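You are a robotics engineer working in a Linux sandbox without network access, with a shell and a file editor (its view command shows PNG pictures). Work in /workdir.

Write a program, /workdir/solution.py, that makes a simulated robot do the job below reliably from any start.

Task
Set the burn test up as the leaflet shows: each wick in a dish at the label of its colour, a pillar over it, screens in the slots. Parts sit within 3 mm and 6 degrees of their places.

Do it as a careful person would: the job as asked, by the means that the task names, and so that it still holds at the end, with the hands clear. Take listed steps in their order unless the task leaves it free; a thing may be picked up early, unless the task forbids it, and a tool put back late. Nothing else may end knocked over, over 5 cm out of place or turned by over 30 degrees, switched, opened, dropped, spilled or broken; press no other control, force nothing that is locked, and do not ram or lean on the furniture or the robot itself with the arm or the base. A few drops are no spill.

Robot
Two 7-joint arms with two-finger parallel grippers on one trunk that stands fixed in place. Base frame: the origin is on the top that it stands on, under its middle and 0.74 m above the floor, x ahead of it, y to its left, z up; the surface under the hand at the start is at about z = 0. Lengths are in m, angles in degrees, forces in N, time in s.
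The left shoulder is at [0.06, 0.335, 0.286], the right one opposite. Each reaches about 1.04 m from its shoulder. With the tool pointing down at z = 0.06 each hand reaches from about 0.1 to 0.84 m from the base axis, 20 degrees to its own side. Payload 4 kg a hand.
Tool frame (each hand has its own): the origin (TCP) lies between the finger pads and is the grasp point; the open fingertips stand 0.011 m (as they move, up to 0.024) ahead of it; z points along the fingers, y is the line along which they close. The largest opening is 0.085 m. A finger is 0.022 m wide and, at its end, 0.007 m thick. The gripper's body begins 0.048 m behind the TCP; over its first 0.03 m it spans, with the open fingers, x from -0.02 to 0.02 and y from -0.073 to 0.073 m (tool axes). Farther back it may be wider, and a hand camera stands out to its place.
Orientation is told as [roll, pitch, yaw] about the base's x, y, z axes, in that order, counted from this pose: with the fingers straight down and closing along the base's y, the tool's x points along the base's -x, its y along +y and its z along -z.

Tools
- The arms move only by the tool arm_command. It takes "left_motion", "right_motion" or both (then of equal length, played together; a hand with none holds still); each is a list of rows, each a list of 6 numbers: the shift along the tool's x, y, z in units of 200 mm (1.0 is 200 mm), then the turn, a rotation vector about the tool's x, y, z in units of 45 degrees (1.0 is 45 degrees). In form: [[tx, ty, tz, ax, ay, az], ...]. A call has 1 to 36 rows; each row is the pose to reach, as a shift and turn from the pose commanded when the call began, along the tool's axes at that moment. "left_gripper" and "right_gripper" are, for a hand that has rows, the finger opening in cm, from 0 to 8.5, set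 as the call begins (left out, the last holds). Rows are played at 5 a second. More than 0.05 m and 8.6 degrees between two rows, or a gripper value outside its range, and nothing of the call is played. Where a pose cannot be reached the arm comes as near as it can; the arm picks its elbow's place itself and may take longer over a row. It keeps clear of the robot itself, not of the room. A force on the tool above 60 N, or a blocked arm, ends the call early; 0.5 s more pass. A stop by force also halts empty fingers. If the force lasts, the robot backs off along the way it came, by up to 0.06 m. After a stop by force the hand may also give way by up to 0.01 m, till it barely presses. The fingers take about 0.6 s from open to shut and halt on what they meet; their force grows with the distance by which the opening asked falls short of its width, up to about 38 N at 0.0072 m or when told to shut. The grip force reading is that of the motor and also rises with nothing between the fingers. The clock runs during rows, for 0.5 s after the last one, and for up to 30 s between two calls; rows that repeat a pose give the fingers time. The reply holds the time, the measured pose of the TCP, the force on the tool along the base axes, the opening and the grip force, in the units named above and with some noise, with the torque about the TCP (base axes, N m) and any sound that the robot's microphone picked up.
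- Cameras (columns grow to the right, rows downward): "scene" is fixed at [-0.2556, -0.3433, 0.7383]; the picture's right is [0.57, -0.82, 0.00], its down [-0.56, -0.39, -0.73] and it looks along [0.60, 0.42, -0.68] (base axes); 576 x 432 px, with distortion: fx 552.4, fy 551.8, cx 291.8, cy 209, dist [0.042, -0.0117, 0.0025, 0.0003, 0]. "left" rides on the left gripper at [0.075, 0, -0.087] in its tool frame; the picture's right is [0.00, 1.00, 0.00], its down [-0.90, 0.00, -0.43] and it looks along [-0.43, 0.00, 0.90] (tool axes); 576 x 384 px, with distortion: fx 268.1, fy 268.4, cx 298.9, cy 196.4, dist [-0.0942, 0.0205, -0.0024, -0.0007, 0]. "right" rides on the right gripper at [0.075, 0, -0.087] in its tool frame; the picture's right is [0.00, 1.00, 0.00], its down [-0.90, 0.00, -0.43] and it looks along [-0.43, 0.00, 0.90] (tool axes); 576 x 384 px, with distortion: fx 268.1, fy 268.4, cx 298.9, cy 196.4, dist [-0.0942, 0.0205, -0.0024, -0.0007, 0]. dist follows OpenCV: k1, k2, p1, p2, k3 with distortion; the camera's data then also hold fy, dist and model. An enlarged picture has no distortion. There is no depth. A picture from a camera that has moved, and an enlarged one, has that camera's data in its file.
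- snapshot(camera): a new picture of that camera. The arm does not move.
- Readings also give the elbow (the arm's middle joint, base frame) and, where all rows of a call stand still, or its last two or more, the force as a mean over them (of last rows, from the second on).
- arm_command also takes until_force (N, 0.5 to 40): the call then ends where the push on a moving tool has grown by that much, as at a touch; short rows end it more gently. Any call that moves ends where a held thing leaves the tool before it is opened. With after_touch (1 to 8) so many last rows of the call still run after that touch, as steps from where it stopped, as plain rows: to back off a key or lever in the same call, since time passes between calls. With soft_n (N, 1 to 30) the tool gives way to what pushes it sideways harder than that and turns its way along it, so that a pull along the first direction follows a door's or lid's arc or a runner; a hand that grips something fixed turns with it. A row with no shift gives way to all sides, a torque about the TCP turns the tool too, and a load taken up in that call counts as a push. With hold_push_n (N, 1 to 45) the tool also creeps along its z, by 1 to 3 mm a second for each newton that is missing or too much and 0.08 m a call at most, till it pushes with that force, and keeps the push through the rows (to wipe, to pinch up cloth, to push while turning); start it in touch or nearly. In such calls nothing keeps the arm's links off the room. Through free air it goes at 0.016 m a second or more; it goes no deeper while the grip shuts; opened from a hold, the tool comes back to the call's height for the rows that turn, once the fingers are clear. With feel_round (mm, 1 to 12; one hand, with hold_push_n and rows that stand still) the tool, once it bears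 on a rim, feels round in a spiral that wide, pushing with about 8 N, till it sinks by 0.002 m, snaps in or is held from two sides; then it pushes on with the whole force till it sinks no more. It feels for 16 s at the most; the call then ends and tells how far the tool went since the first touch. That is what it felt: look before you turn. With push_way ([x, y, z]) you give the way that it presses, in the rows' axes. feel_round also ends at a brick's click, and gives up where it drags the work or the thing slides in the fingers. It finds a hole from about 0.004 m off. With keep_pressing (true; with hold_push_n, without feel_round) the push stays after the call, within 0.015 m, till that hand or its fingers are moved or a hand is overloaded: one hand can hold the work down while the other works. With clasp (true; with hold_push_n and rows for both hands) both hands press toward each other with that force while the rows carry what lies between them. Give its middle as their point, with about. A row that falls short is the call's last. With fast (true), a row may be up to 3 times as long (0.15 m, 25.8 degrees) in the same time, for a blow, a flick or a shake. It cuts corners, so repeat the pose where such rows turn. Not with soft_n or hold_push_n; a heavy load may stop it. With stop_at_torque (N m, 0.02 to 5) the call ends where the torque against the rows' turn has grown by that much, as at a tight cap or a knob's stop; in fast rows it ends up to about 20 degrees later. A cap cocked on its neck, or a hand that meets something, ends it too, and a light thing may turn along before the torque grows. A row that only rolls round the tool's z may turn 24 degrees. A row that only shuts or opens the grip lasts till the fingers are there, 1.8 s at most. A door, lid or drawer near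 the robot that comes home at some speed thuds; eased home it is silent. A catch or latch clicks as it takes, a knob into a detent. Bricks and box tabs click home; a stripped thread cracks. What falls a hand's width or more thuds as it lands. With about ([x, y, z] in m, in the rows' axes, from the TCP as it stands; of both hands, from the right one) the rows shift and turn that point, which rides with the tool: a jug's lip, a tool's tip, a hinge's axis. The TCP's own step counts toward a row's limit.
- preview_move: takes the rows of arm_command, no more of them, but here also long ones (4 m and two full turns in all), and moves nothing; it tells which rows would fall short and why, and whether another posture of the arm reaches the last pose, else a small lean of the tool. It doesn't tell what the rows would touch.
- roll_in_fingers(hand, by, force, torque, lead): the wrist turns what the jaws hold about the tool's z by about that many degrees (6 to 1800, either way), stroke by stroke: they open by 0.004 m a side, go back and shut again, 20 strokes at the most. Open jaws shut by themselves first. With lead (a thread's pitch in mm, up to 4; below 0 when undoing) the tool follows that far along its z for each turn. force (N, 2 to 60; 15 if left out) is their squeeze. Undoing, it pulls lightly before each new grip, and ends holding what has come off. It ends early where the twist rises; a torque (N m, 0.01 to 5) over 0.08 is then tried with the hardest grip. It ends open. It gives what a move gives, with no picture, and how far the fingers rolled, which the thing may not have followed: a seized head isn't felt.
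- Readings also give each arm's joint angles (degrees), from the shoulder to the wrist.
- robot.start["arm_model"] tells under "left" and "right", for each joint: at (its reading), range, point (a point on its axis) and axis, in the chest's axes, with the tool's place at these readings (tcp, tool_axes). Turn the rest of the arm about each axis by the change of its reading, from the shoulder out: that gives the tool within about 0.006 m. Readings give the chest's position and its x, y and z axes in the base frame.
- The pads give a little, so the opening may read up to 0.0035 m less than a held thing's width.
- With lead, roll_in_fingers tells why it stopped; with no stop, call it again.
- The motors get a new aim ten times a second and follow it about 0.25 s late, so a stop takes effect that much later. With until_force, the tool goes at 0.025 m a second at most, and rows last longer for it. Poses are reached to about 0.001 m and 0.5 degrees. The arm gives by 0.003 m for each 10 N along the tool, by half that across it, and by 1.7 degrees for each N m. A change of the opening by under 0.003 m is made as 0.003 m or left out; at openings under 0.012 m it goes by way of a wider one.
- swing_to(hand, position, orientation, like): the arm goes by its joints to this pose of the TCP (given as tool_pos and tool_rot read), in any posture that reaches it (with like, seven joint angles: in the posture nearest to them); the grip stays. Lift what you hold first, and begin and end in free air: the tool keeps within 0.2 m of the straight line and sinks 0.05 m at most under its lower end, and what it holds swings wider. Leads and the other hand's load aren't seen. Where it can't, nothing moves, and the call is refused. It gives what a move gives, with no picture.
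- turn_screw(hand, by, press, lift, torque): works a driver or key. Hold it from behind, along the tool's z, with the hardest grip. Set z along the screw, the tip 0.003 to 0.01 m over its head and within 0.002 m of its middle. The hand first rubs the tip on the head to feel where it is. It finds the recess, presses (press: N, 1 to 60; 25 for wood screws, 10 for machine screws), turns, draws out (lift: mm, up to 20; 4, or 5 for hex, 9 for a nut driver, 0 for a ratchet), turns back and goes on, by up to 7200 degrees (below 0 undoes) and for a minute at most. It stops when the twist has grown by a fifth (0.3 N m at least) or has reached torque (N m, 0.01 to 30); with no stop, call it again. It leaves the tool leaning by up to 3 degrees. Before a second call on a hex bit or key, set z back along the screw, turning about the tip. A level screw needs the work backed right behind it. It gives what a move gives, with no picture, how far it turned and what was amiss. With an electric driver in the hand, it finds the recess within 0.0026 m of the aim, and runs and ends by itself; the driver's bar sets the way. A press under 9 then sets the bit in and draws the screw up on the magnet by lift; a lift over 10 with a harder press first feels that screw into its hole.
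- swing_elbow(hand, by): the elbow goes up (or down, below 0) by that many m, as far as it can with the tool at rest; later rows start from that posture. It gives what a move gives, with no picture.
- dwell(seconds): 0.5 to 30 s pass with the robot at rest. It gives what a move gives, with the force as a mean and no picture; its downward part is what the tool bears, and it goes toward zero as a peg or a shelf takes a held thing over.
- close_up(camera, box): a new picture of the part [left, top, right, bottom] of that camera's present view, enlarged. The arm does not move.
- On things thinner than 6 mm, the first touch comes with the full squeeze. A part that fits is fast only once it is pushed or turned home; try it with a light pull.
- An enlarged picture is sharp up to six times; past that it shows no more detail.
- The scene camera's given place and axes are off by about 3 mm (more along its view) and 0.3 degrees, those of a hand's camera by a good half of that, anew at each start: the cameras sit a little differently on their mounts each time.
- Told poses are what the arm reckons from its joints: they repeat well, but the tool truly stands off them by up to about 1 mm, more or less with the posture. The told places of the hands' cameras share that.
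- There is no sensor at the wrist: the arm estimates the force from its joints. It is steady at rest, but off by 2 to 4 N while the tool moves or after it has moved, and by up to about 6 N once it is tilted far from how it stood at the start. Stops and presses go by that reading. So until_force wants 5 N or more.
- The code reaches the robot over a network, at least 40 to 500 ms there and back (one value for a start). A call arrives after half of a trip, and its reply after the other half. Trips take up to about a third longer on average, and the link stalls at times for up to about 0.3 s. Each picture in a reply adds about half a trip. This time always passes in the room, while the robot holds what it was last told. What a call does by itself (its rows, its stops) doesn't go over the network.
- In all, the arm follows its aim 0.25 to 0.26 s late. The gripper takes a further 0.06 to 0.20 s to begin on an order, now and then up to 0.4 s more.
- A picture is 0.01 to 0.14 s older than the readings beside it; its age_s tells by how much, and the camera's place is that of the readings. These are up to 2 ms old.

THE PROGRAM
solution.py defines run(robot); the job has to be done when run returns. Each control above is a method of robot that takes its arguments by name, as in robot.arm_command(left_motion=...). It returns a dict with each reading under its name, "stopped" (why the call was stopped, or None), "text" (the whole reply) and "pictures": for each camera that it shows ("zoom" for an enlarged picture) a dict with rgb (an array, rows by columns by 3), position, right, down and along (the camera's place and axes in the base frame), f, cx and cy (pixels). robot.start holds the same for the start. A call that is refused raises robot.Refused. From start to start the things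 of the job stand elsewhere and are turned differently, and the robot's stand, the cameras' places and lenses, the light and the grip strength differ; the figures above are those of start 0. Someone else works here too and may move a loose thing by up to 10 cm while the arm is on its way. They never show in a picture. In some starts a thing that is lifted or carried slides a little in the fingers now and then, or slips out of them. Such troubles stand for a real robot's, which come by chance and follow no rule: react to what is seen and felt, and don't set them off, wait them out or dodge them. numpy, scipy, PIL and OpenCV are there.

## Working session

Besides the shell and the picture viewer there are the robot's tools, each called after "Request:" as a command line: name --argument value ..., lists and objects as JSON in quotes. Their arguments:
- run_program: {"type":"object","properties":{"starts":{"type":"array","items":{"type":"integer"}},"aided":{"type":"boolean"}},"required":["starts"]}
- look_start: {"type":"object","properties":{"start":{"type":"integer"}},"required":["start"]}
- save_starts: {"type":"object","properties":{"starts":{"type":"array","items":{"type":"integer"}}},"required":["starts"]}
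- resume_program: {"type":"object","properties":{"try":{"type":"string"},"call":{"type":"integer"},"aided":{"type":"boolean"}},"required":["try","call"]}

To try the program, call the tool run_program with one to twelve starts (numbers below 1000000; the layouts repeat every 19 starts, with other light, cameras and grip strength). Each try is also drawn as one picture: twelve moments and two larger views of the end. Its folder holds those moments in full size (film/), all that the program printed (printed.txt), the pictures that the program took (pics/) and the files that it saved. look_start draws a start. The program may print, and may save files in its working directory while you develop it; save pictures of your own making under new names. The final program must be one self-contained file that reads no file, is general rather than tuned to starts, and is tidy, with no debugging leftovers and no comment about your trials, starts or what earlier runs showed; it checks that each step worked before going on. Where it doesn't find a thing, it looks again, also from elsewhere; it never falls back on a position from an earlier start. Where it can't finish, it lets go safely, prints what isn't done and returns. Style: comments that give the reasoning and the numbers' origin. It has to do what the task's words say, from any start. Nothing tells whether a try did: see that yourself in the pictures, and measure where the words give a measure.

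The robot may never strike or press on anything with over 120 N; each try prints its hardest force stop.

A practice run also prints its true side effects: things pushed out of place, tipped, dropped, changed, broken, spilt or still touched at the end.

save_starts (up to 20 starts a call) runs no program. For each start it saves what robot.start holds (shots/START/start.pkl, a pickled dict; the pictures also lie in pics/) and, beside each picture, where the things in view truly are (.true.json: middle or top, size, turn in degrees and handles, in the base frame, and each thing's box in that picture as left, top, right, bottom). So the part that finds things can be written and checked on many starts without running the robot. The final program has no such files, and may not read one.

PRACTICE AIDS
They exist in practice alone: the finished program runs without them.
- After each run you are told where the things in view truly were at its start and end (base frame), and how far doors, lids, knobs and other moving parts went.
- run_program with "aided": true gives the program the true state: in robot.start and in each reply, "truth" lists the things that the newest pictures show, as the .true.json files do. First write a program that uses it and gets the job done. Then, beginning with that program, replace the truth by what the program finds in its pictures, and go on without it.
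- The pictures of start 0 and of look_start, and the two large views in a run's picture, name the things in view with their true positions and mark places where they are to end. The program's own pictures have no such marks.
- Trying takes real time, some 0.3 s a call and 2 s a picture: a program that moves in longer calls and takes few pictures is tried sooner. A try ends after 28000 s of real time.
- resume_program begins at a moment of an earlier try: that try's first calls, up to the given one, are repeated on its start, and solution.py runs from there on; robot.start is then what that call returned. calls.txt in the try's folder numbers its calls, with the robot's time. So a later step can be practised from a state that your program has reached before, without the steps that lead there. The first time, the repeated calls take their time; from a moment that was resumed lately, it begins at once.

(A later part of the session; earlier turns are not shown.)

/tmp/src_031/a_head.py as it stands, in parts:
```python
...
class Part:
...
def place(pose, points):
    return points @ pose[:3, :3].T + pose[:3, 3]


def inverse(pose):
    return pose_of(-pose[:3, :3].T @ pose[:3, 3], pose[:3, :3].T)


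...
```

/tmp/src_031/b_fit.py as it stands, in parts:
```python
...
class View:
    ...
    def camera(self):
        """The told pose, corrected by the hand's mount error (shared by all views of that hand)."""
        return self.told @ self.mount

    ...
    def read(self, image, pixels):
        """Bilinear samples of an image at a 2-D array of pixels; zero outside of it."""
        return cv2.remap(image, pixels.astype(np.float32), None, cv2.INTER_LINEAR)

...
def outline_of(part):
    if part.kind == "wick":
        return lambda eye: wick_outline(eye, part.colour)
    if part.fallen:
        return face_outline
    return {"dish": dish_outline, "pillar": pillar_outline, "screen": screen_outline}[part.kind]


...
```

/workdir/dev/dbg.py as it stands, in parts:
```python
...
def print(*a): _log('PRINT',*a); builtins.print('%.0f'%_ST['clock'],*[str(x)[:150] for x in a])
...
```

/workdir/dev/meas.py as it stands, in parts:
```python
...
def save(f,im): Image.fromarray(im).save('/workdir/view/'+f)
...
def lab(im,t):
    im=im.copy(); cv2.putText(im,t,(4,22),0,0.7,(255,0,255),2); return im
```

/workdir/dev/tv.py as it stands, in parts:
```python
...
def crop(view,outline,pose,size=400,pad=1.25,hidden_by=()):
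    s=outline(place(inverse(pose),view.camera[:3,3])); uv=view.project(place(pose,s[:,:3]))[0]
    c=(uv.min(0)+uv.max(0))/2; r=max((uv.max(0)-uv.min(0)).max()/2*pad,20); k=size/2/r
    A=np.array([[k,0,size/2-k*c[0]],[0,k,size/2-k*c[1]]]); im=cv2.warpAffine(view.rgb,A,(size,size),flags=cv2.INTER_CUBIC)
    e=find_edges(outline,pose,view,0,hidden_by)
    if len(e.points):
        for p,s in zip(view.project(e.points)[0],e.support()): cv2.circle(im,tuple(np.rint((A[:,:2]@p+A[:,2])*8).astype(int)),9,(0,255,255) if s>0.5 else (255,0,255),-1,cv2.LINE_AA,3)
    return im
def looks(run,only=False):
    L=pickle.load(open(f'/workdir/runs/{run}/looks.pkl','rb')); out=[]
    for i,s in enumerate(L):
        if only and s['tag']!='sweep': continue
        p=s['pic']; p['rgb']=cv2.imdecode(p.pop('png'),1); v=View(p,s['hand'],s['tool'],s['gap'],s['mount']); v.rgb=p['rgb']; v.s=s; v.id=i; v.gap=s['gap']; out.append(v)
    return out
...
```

View /workdir/view/a.png

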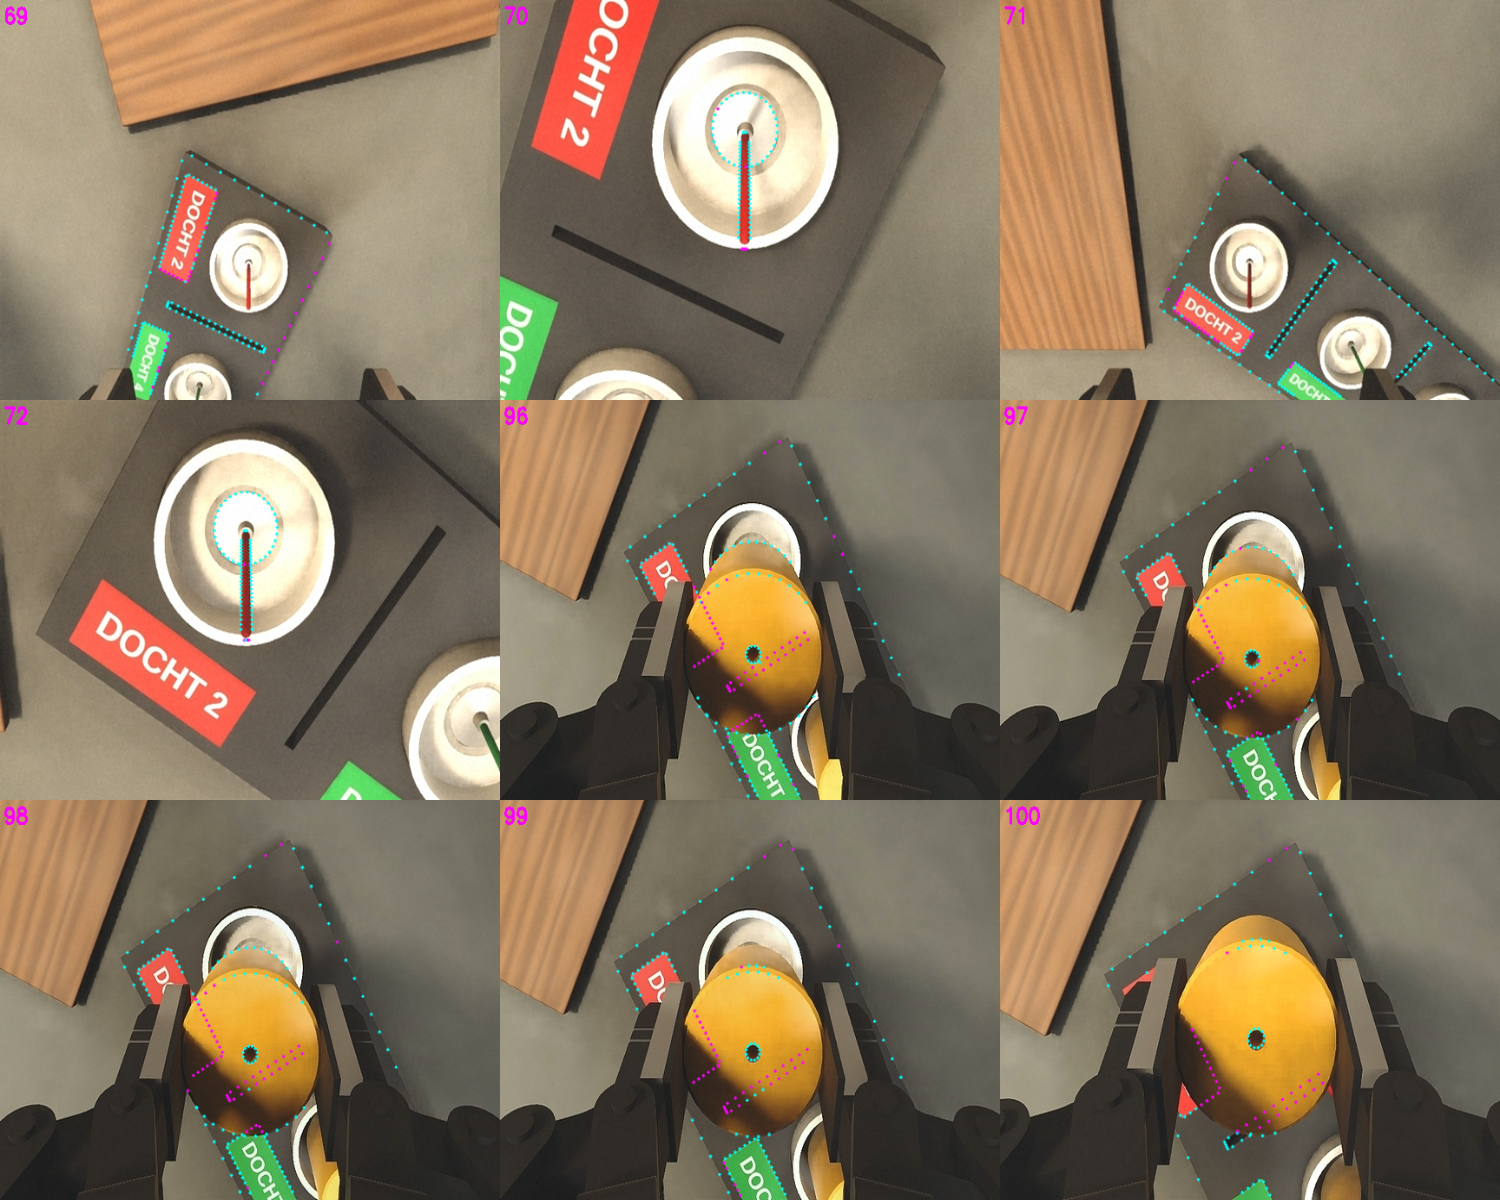

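```bash
cd /workdir; cat > /tmp/e94.py <<'E'
exec(open('/workdir/dev/tv.py').read())
V=looks('031_start94')
ims=[cv2.resize(V[i].rgb,(750,500)) for i in (89,91,93,97)]
save('a.png',np.vstack([np.hstack(ims[i:i+2]) for i in (0,2)]))
ims=[]
for i in (96,97,98,99):
    v=V[i]; f=v.s['fits'][-1]; ims.append(lab(crop(v,outline_of(Part('pillar',f[3])),f[3],700,1.5),str(i)))
    P=inverse(v.tool)@f[3]; print(i,P[:3,3].round(4)*1000,P[:3,2].round(3), place(inverse(f[3]),v.camera[:3,3]).round(3))
save('b.png',np.vstack([np.hstack(ims[i:i+2]) for i in (0,2)]))
E
python3 /tmp/e94.py; cat src/a_head.py | sed -n 1,140p
```

```text
96 [-13.6   0.1  49.1] [ 0.342 -0.003 -0.94 ] [-0.037 -0.001  0.158]
97 [-13.7   0.2  49.2] [ 0.342 -0.005 -0.94 ] [-0.037 -0.     0.158]
98 [-14.6   0.2  48.8] [ 0.372 -0.007 -0.928] [-0.033 -0.     0.159]
99 [-22.9   0.2  49.8] [ 0.482 -0.007 -0.876] [-0.02  -0.     0.167]
"""Sets up the wick burn test: dishes, wicks, pillars and screens go onto the slab in that order.

The hand cameras survey the table, and every part is located by fitting its outline to the
pictures. For each part a grasp is chosen that the arm can reach, clear of everything else, both
where the part lies and at its place; so lying and leaning parts are stood up on the way. The held
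part and the slab are measured in one picture just before the part is set down by touch, and the
result is looked at from several sides. When a step fails, as when a part slips or has been moved,
the table is surveyed anew and the job goes on from what is found.

Lengths are in m and angles in degrees. A pose is a 4 x 4 matrix in the base frame. The frame of
a part has its origin in the middle of its foot and its z up its axis.
"""
import itertools
from dataclasses import dataclass

import cv2
import numpy as np
from scipy import ndimage
from scipy.spatial.distance import cdist
from scipy.spatial.transform import Rotation

MM = 1e-3
UP = np.array([0.0, 0.0, 1.0])
HANDS = ("left", "right")

# ---------------------------------------------------------------------------------------------
# The things of the job. Sizes were measured in enlarged pictures, depths by touch.
# ---------------------------------------------------------------------------------------------
# The slab's frame lies on the table under its middle: x along the row of recesses, labels at -y.
SLAB_HALF = np.array([140, 55]) * MM
SLAB_TOP = 24 * MM
RECESS_X, RECESS_Y = np.array([-100, 0, 100]) * MM, 8 * MM
LABEL_Y, LABEL_HALF = -39 * MM, np.array([30, 11]) * MM
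SLOT_X, SLOT_Y, SLOT_HALF = np.array([-50, 50]) * MM, 4 * MM, np.array([2.1, 40.6]) * MM
BOARD_TOP = 9 * MM

# Half the width (the radius of the round ones) and the height of each kind of part.
HALF = {"dish": 27 * MM, "wick": 10 * MM, "pillar": 19 * MM, "screen": 40 * MM}
HEIGHT = {"dish": 20 * MM, "wick": 68 * MM, "pillar": 52 * MM, "screen": 95 * MM}
# How high its foot stands when it is in its place: the recess is 9 mm deep, the seat for the
# wick's tab lies 4 mm and the dish's floor 7 mm over the dish's foot, and the slot is 15 mm deep.
SEATED = {"dish": 15 * MM, "wick": 19 * MM, "pillar": 22 * MM, "screen": 9 * MM}
DISH_BORE, STEM_R, SCREEN_HALF_THICK = 24 * MM, 1.35 * MM, 1.5 * MM
LYING_WICK_SLOPE = (HALF["wick"] - STEM_R) / HEIGHT["wick"]

# Colours as weights on the logarithms of R, G and B. They sum to zero, so exposure and shade cancel.
HUES = {"red": np.array([1.0, -1.0, 0.0]), "green": np.array([-0.7, 1.0, -0.3]),
        "blue": np.array([-0.8, -0.2, 1.0])}
YELLOW = np.array([-0.5, 1.5, -1.0])
WHITE = np.full(3, 1 / 3)
# A soft lens washes the colour out of a thin stem sooner than its darkness, so both count.
STEM_HUES = {colour: hue - 0.35 * WHITE for colour, hue in HUES.items()}


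@dataclass(eq=False)
class Part:
    kind: str
    pose: np.ndarray
    colour: str = ""

    @property
    def name(self):
        return f"{self.colour} {self.kind}".strip()

    @property
    def middle(self):
        return place(self.pose, UP * HEIGHT[self.kind] / 2)

    @property
    def fallen(self):
        """Whether it is a screen that leans too far to get a finger behind it."""
        return self.kind == "screen" and abs(self.pose[2, 1]) > np.sin(np.radians(20))


# ---------------------------------------------------------------------------------------------
# Geometry
# ---------------------------------------------------------------------------------------------
def unit(v):
    return v / np.maximum(np.linalg.norm(v, axis=-1, keepdims=True), 1e-12)


def pose_of(position=(0, 0, 0), turn=np.eye(3)):
    pose = np.eye(4)
    pose[:3, :3], pose[:3, 3] = turn, position
    return pose


def about(axis, degrees):
    """The rotation matrix for a turn about the x, y or z axis."""
    return Rotation.from_euler(axis, degrees, degrees=True).as_matrix()


def with_axes(axes):
    """The rotation matrix that is nearest to three axes, which are told with rounding."""
    return Rotation.from_matrix(np.transpose(axes)).as_matrix()


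def place(pose, points):
    return points @ pose[:3, :3].T + pose[:3, 3]


def inverse(pose):
    return pose_of(-pose[:3, :3].T @ pose[:3, 3], pose[:3, :3].T)


def shifted(pose, shift):
    return pose_of(pose[:3, 3] + shift, pose[:3, :3])


def twisted(pose, twist, pivot):
    """The pose turned by the rotation vector twist[3:] about pivot, then shifted by twist[:3]."""
    turn = Rotation.from_rotvec(twist[3:]).as_matrix()
    return pose_of(pivot + twist[:3] - turn @ pivot, turn) @ pose


def least_turn(a, b):
    """The smallest rotation that takes direction a to direction b."""
    return Rotation.align_vectors([b], [a])[0].as_matrix()


def angle_between(a, b):
    return np.degrees(np.arccos(np.clip(np.sum(unit(a) * unit(b), axis=-1), -1, 1)))


def tilt_of(pose):
    return angle_between(pose[:3, 2], UP)


def turn_between(a, b):
    """The angle between the orientations of two poses."""
    return np.degrees(Rotation.from_matrix(a[:3, :3].T @ b[:3, :3]).magnitude())


def gap_between(a, b):
    return np.linalg.norm(a - b, axis=-1)


def corners_2d(half):
    return np.array([(-1, -1), (1, -1), (1, 1), (-1, 1)]) * half
```

View /workdir/view/a.png

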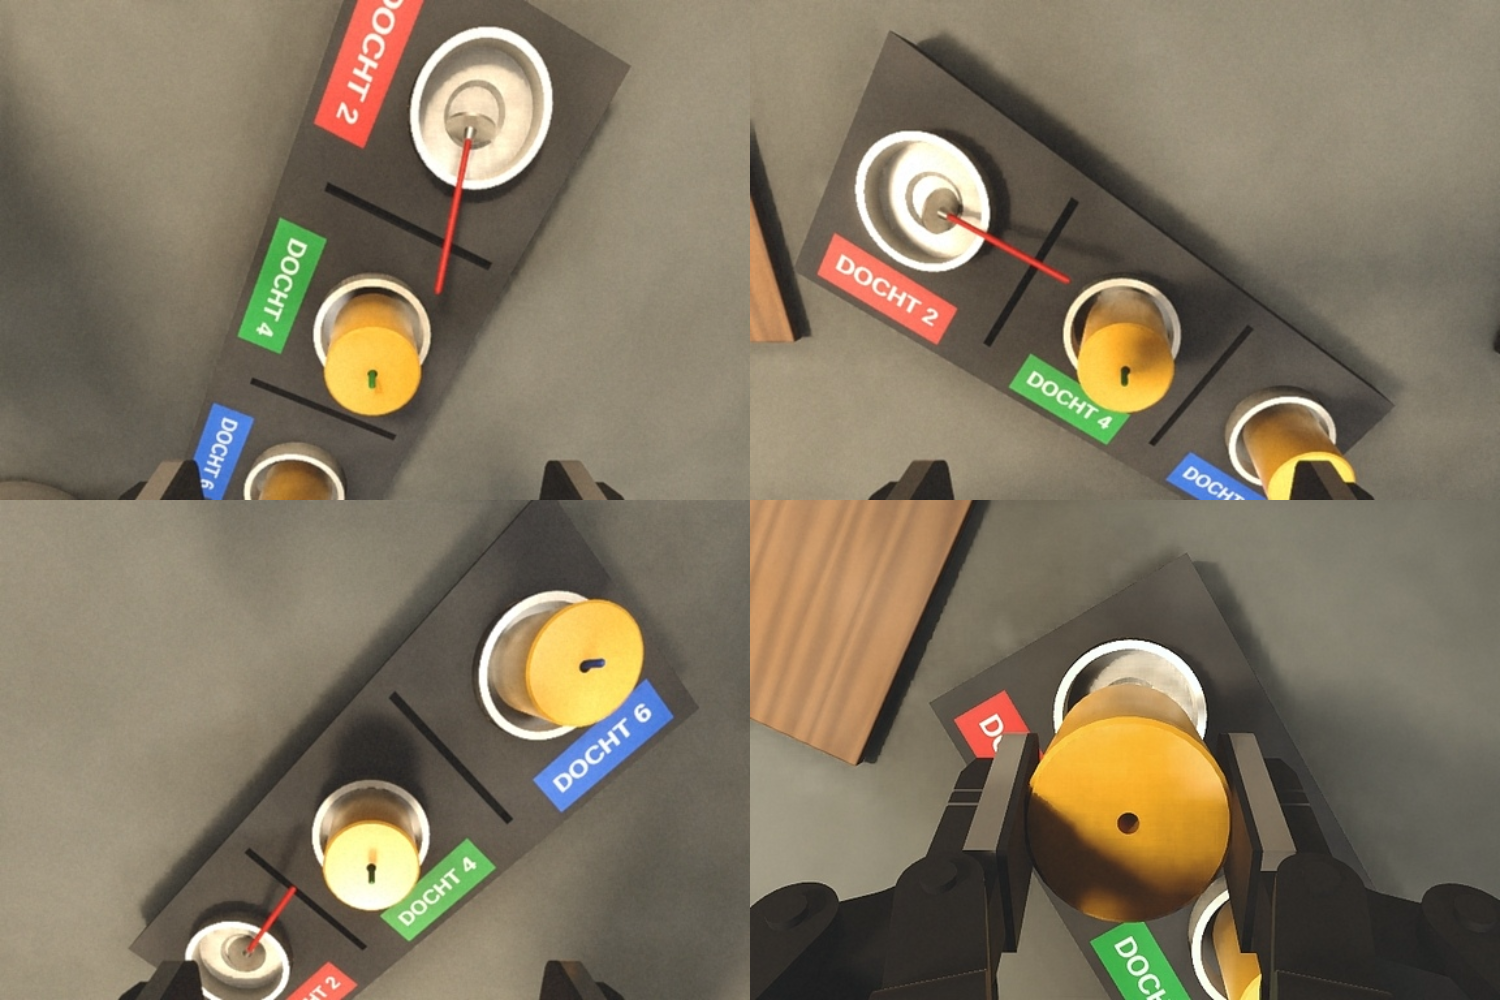

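View /workdir/view/b.png

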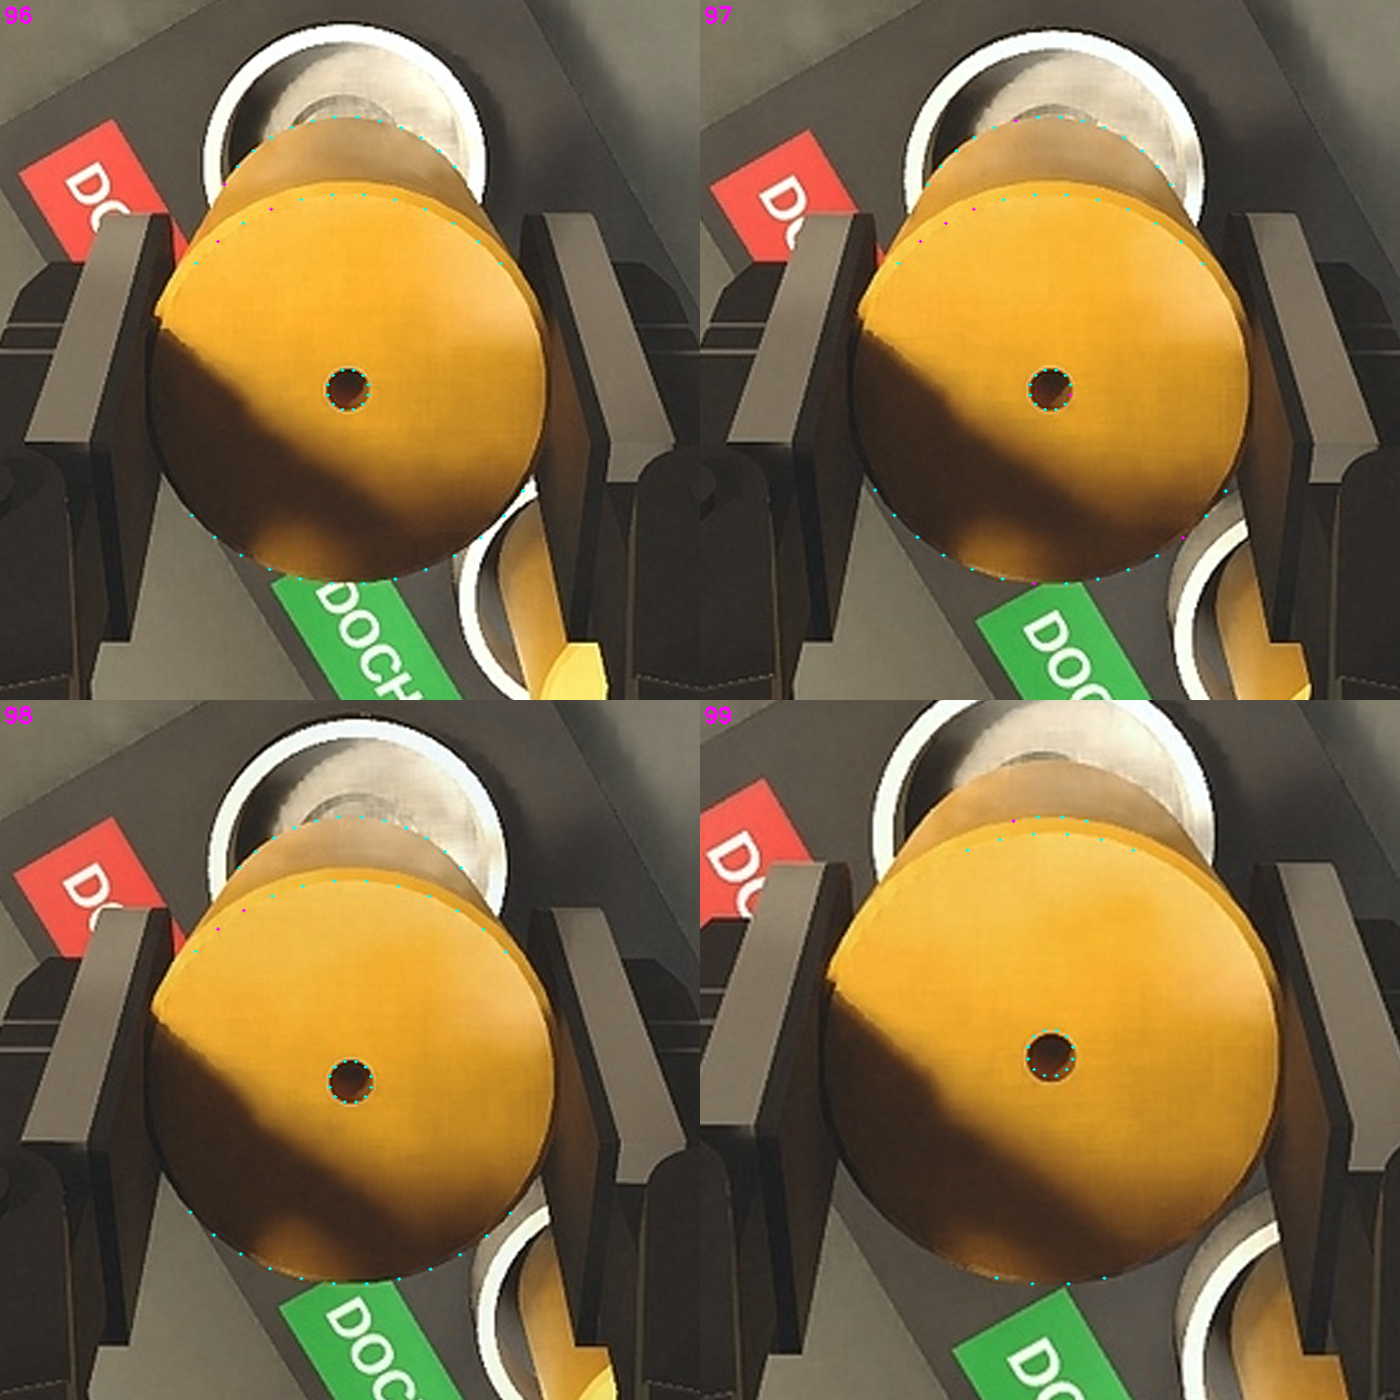

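```bash
cd /workdir; cat > /tmp/e94.py <<'E'
exec(open('/workdir/dev/tv.py').read())
V=looks('031_start94')
ims=[lab(cv2.resize(V[i].rgb,(500,350)),str(i)) for i in (73,74,78,79,80,82,84,87,88)]
save('a.png',np.vstack([np.hstack(ims[i:i+3]) for i in (0,3,6)]))
E
python3 /tmp/e94.py; sed -n 198,265p runs/031_start94/log.txt | cut -c1-140
```

```text
 488.8 PLAN pillar left lean -60 tilt 90 cost 3.3 [ 177.  -221.7   18.5] -> [174. 430.  27.] STATION
 507.2    swing#223 l [ 137.5 -207.7  160. ] dq 1
 508.5    mv#224 l [ 137.6 -208.    75.7] e [ 0.1 -0.3  0.1] 0.2deg F [-0.7  2.3 -1.1] gap 85.2 q [103  44   5  99  49  40  35] 
 508.5   fit v75 pillar 0.93 moved [ 1.2  0.4 -0.6] 0.5deg 
 510.0    mv#226 l [ 139.3 -207.4   75.6] e [ 0.1 -0.3 -0.3] 0.3deg F [-2.   3.8 -1.4] gap 52.4 q [102  44   4 100  49  39  36] 
 512.9    mv#227 l [ 165.  -217.5   33.9] e [0.7 0.  0. ] 0.3deg F [-2.2  1.1 -1.3] gap 52.4 q [100  49   7  99  52  34  33] 
 514.9    mv#228 l [ 164.7 -217.5   33.8] e [ 0.4  0.  -0.1] 0.3deg F [-1.9  2.5 -0.8] gap 38.0 q [100  49   7  99  52  34  33] 
 535.2    mv#231 l [188.2 422.  119.5] e [ 0.5 -0.1 -0.4] 0.1deg F [ 0.6  1.9 -2. ] gap 38.0 q [  53   77   78  125  -23   73 -100] 
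 536.2    mv#232 l [188.3 421.8  51.2] e [ 0.1  0.  -1. ] 0.3deg F [-1.1  2.7 -0.2] gap 38.0 q [  52   85   70  123  -33   71 -102] 
 538.7    mv#233 l [187.9 421.5  39.5] e [-0.3 -0.3  0.4] 0.3deg F [-1.3  2.3 -0.1] gap 38.0 q [  52   87   69  122  -34   70 -102] 
 538.7   lower -> -0.6
 540.5    mv#234 l [187.8 421.5  39.6] e [-0.4 -0.3  0.5] 0.3deg F [-0.8  2.2 -1.3] gap 52.4 q [  52   86   69  123  -34   70 -102] 
 542.0    mv#235 l [225.9 399.5  64.5] e [ 0.3 -0.5  0.5] 0.3deg F [-0.3  1.6  0.1] gap 52.4 q [  53   83   72  116  -30   78 -106] 
 543.8    mv#236 l [225.7 399.6  64.2] e [ 0.1 -0.4  0.2] 0.3deg F [-0.4  1.7  0. ] gap 85.2 q [  53   83   72  116  -30   78 -106] 
 543.8   fit v76 pillar 0.89 moved [ 0.1 -0.9 -0.6] 0.7deg 
 543.8 PLAN pillar left lean 0 tilt 0 cost 0.3 [ 255.1 -119.4   35. ] -> [185.1  32.5  48. ] 
 546.1    mv#238 l [225.9 400.  159.9] e [ 0.3  0.  -0.1] 0.5deg F [ 1.1  1.9 -0.4] gap 85.2 q [  55   73   82  117  -18   83 -103] 
 551.7    swing#239 l [ 255.1 -119.4  220. ] dq 1
 553.2    mv#240 l [ 255.2 -118.9  107.5] e [ 0.1  0.5 -0.2] 0.3deg F [-0.9  1.8 -2.8] gap 85.2 q [65 37 -2 94  1 50 -8] 
 553.2   fit v77 pillar 0.92 moved [-0.4  0.3 -0.4] 0.1deg 
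 554.7    mv#242 l [ 255.4 -119.3  107.6] e [ 0.7 -0.   0.3] 0.1deg F [-0.8  1.2 -2.7] gap 52.4 q [65 37 -2 94  1 50 -8] 
 557.4    mv#243 l [ 254.9 -119.    57. ] e [ 0.2  0.2 -0.3] 0.1deg F [ 0.   1.3 -0.9] gap 52.4 q [65 42 -2 96  2 42 -8] 
 559.0    mv#244 l [ 255.  -119.1   57.3] e [ 0.3  0.1 -0. ] 0.1deg F [-0.5  1.  -0.8] gap 37.6 q [65 42 -2 96  2 42 -8] 
 562.4    mv#245 l [185.4  32.9 153.4] e [ 0.3  0.4 -0.3] 0.3deg F [-1.5  1.2 -1.6] gap 37.6 q [ 63  15  -5 122   2  43  -5] 
 562.4   fit v78 pillar 0.90 moved [ 0.1  0.8 -0.6] 0.1deg  HELD
 562.4   slab v78 0.88 n137 [0.2 0.2 0. ] 0.00deg
 563.9    mv#247 l [185.8  32.1 140.8] e [ 0.4  0.  -0.2] 0.2deg F [-1.7  0.8 -0.4] gap 37.6 q [ 62  17  -6 123   2  40  -4] 
 563.9   fit v79 pillar 0.90 moved [ 0.1  0.1 -0.2] 0.1deg  HELD
 563.9   slab v79 0.87 n116 [ 0.4  0.1 -0. ] 0.01deg
 565.0    mv#249 l [185.8  32.  141.1] e [ 0.2  0.1 -0. ] 0.3deg F [-1.7  0.8 -0.2] gap 37.6 q [ 62  17  -6 123   2  40  -4] 
 572.8    mv#250 l [185.7  31.6  70.4] e [ 0.1 -0.3  1.3] 0.3deg F [ 1.   0.6 -0.1] gap 37.6 q [ 65  26  -2 128   2  26  -4] 
 572.8   lower -> -0.7
 574.6    mv#251 l [186.   31.6  69.3] e [ 0.4 -0.3  0.2] 0.3deg F [ 1.1  0.4 -3.1] gap 51.6 q [ 65  27  -2 128   2  26  -4] 
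 576.1    mv#252 l [185.9  31.8 119.4] e [0.2 0.  0.3] 0.4deg F [-0.9  1.5 -1.9] gap 51.6 q [ 64  19  -4 125   2  36  -4] 
 577.9    mv#253 l [185.9  31.8 119.2] e [0.2 0.  0.1] 0.3deg F [-0.7  1.4 -1.9] gap 85.2 q [ 64  20  -4 124   2  36  -4] 
 577.9 INSPECT ['pillar']
 579.0    mv#254 l [186.3  32.  160.6] e [0.6 0.2 0.6] 0.2deg F [ 0.   1.5 -0.6] gap 85.2 q [ 63  14  -4 121   1  45  -3] 
 586.1    swing#255 l [185.1  32.5 160. ] dq 3
 590.5    swing#258 l [185.1  32.5 160. ] dq 1
 595.8    swing#261 l [185.1  32.5 160. ] dq 3
 595.8   slab v80 0.82 n591 [0.1 0.2 0.3] 0.04deg
 595.8   fit v81 pillar 0.72 moved [ 0.  -1.9  0.1] 0.0deg  CHECK n3
 595.8 PLAN pillar left lean 10 tilt 0 cost 0.5 [ 291.  -183.1   35. ] -> [242.  114.8  48. ] 
 600.2    swing#264 l [ 283.4 -190.7  160. ] dq 1
 601.3    mv#265 l [ 283.8 -191.   108.9] e [ 0.4 -0.3  0.4] 0.1deg F [-1.6  1.6 -0.3] gap 85.2 q [71 48 -1 71 11 66 58] 
 601.3   fit v86 pillar 0.89 moved [ 0.3  0.7 -0.6] 0.2deg 
 602.8    mv#267 l [ 283.3 -190.5  107.6] e [-0.2 -0.3 -0.3] 0.2deg F [-1.9  1.4 -0.5] gap 52.4 q [71 48 -1 71 11 66 58] 
 605.7    mv#268 l [ 290.4 -183.8   58.8] e [0.6 0.1 0.1] 0.2deg F [-2.1  1.8 -0.8] gap 52.4 q [70 52 -1 74 12 59 58] 
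 607.3    mv#269 l [ 290.3 -183.9   59.1] e [0.5 0.  0.4] 0.2deg F [-1.7  1.6 -0.8] gap 37.6 q [70 52 -1 74 12 59 58] 
 612.3    mv#270 l [242.7 113.8 155.7] e [-0.6  0.6  0.4] 0.2deg F [-0.6  1.4 -2.4] gap 37.6 q [ 63  17  17 120  -6  54   7] 
 612.3   fit v87 pillar 0.85 moved [ 0.1  0.8 -0.4] 0.1deg  HELD
 612.3   slab v87 0.80 n278 [ 0.2 -0.   0. ] 0.00deg
 613.8    mv#272 l [243.1 113.3 142.5] e [-0.3  0.2 -0.3] 0.1deg F [-0.9  2.2 -2.2] gap 37.6 q [ 63  18  17 122  -6  51   7] 
 613.8   fit v88 pillar 0.88 moved [-0.   0.2 -0.2] 0.1deg  HELD
 613.8   slab v88 0.80 n272 [-0.1  0.3  0.1] 0.01deg
 614.9    mv#274 l [243.1 113.1 142.9] e [ 0.  -0.1 -0.1] 0.2deg F [-0.9  2.3 -2.1] gap 37.6 q [ 63  18  17 122  -6  51   7] 
 622.7    mv#275 l [243.2 112.7  72.5] e [ 0.1 -0.5  1.4] 0.1deg F [0.2 1.6 3.1] gap 37.6 q [ 61  28  15 126 -11  37  12] 
 622.7   lower -> -0.5
 624.4    mv#276 l [243.3 112.7  71.4] e [ 0.2 -0.5  0.3] 0.1deg F [ 0.3  1.7 -0.3] gap 52.4 q [ 61  28  15 126 -11  37  12] 
 625.8    mv#277 l [248.7 106.6 121.5] e [ 0.1 -0.1  1.1] 0.1deg F [-0.1  1.4 -1.9] gap 52.4 q [ 63  22  17 122  -8  47   9] 
 627.6    mv#278 l [248.7 106.6 120.2] e [ 0.1 -0.1 -0.2] 0.1deg F [-0.6  1.4 -1.9] gap 85.2 q [ 63  22  17 122  -8  47   9] 
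 627.6 INSPECT ['pillar']
 628.7    mv#279 l [248.6 106.6 160.3] e [ 0.  -0.1  0.3] 0.2deg F [-2.1  1.6 -1.9] gap 85.2 q [ 64  17  18 119  -6  55   7] 
 636.4    swing#280 l [242.  114.8 160. ] dq 0
 641.7    swing#283 l [242.  114.8 160. ] dq 1
 647.0    swing#286 l [242.  114.8 160. ] dq 1
 647.0   slab v89 0.84 n811 [-0.1 -0.   0.1] 0.00deg
 647.0   fit v90 pillar 0.74 moved [ 0.1 -1.8  0.5] 0.2deg  CHECK n3
```

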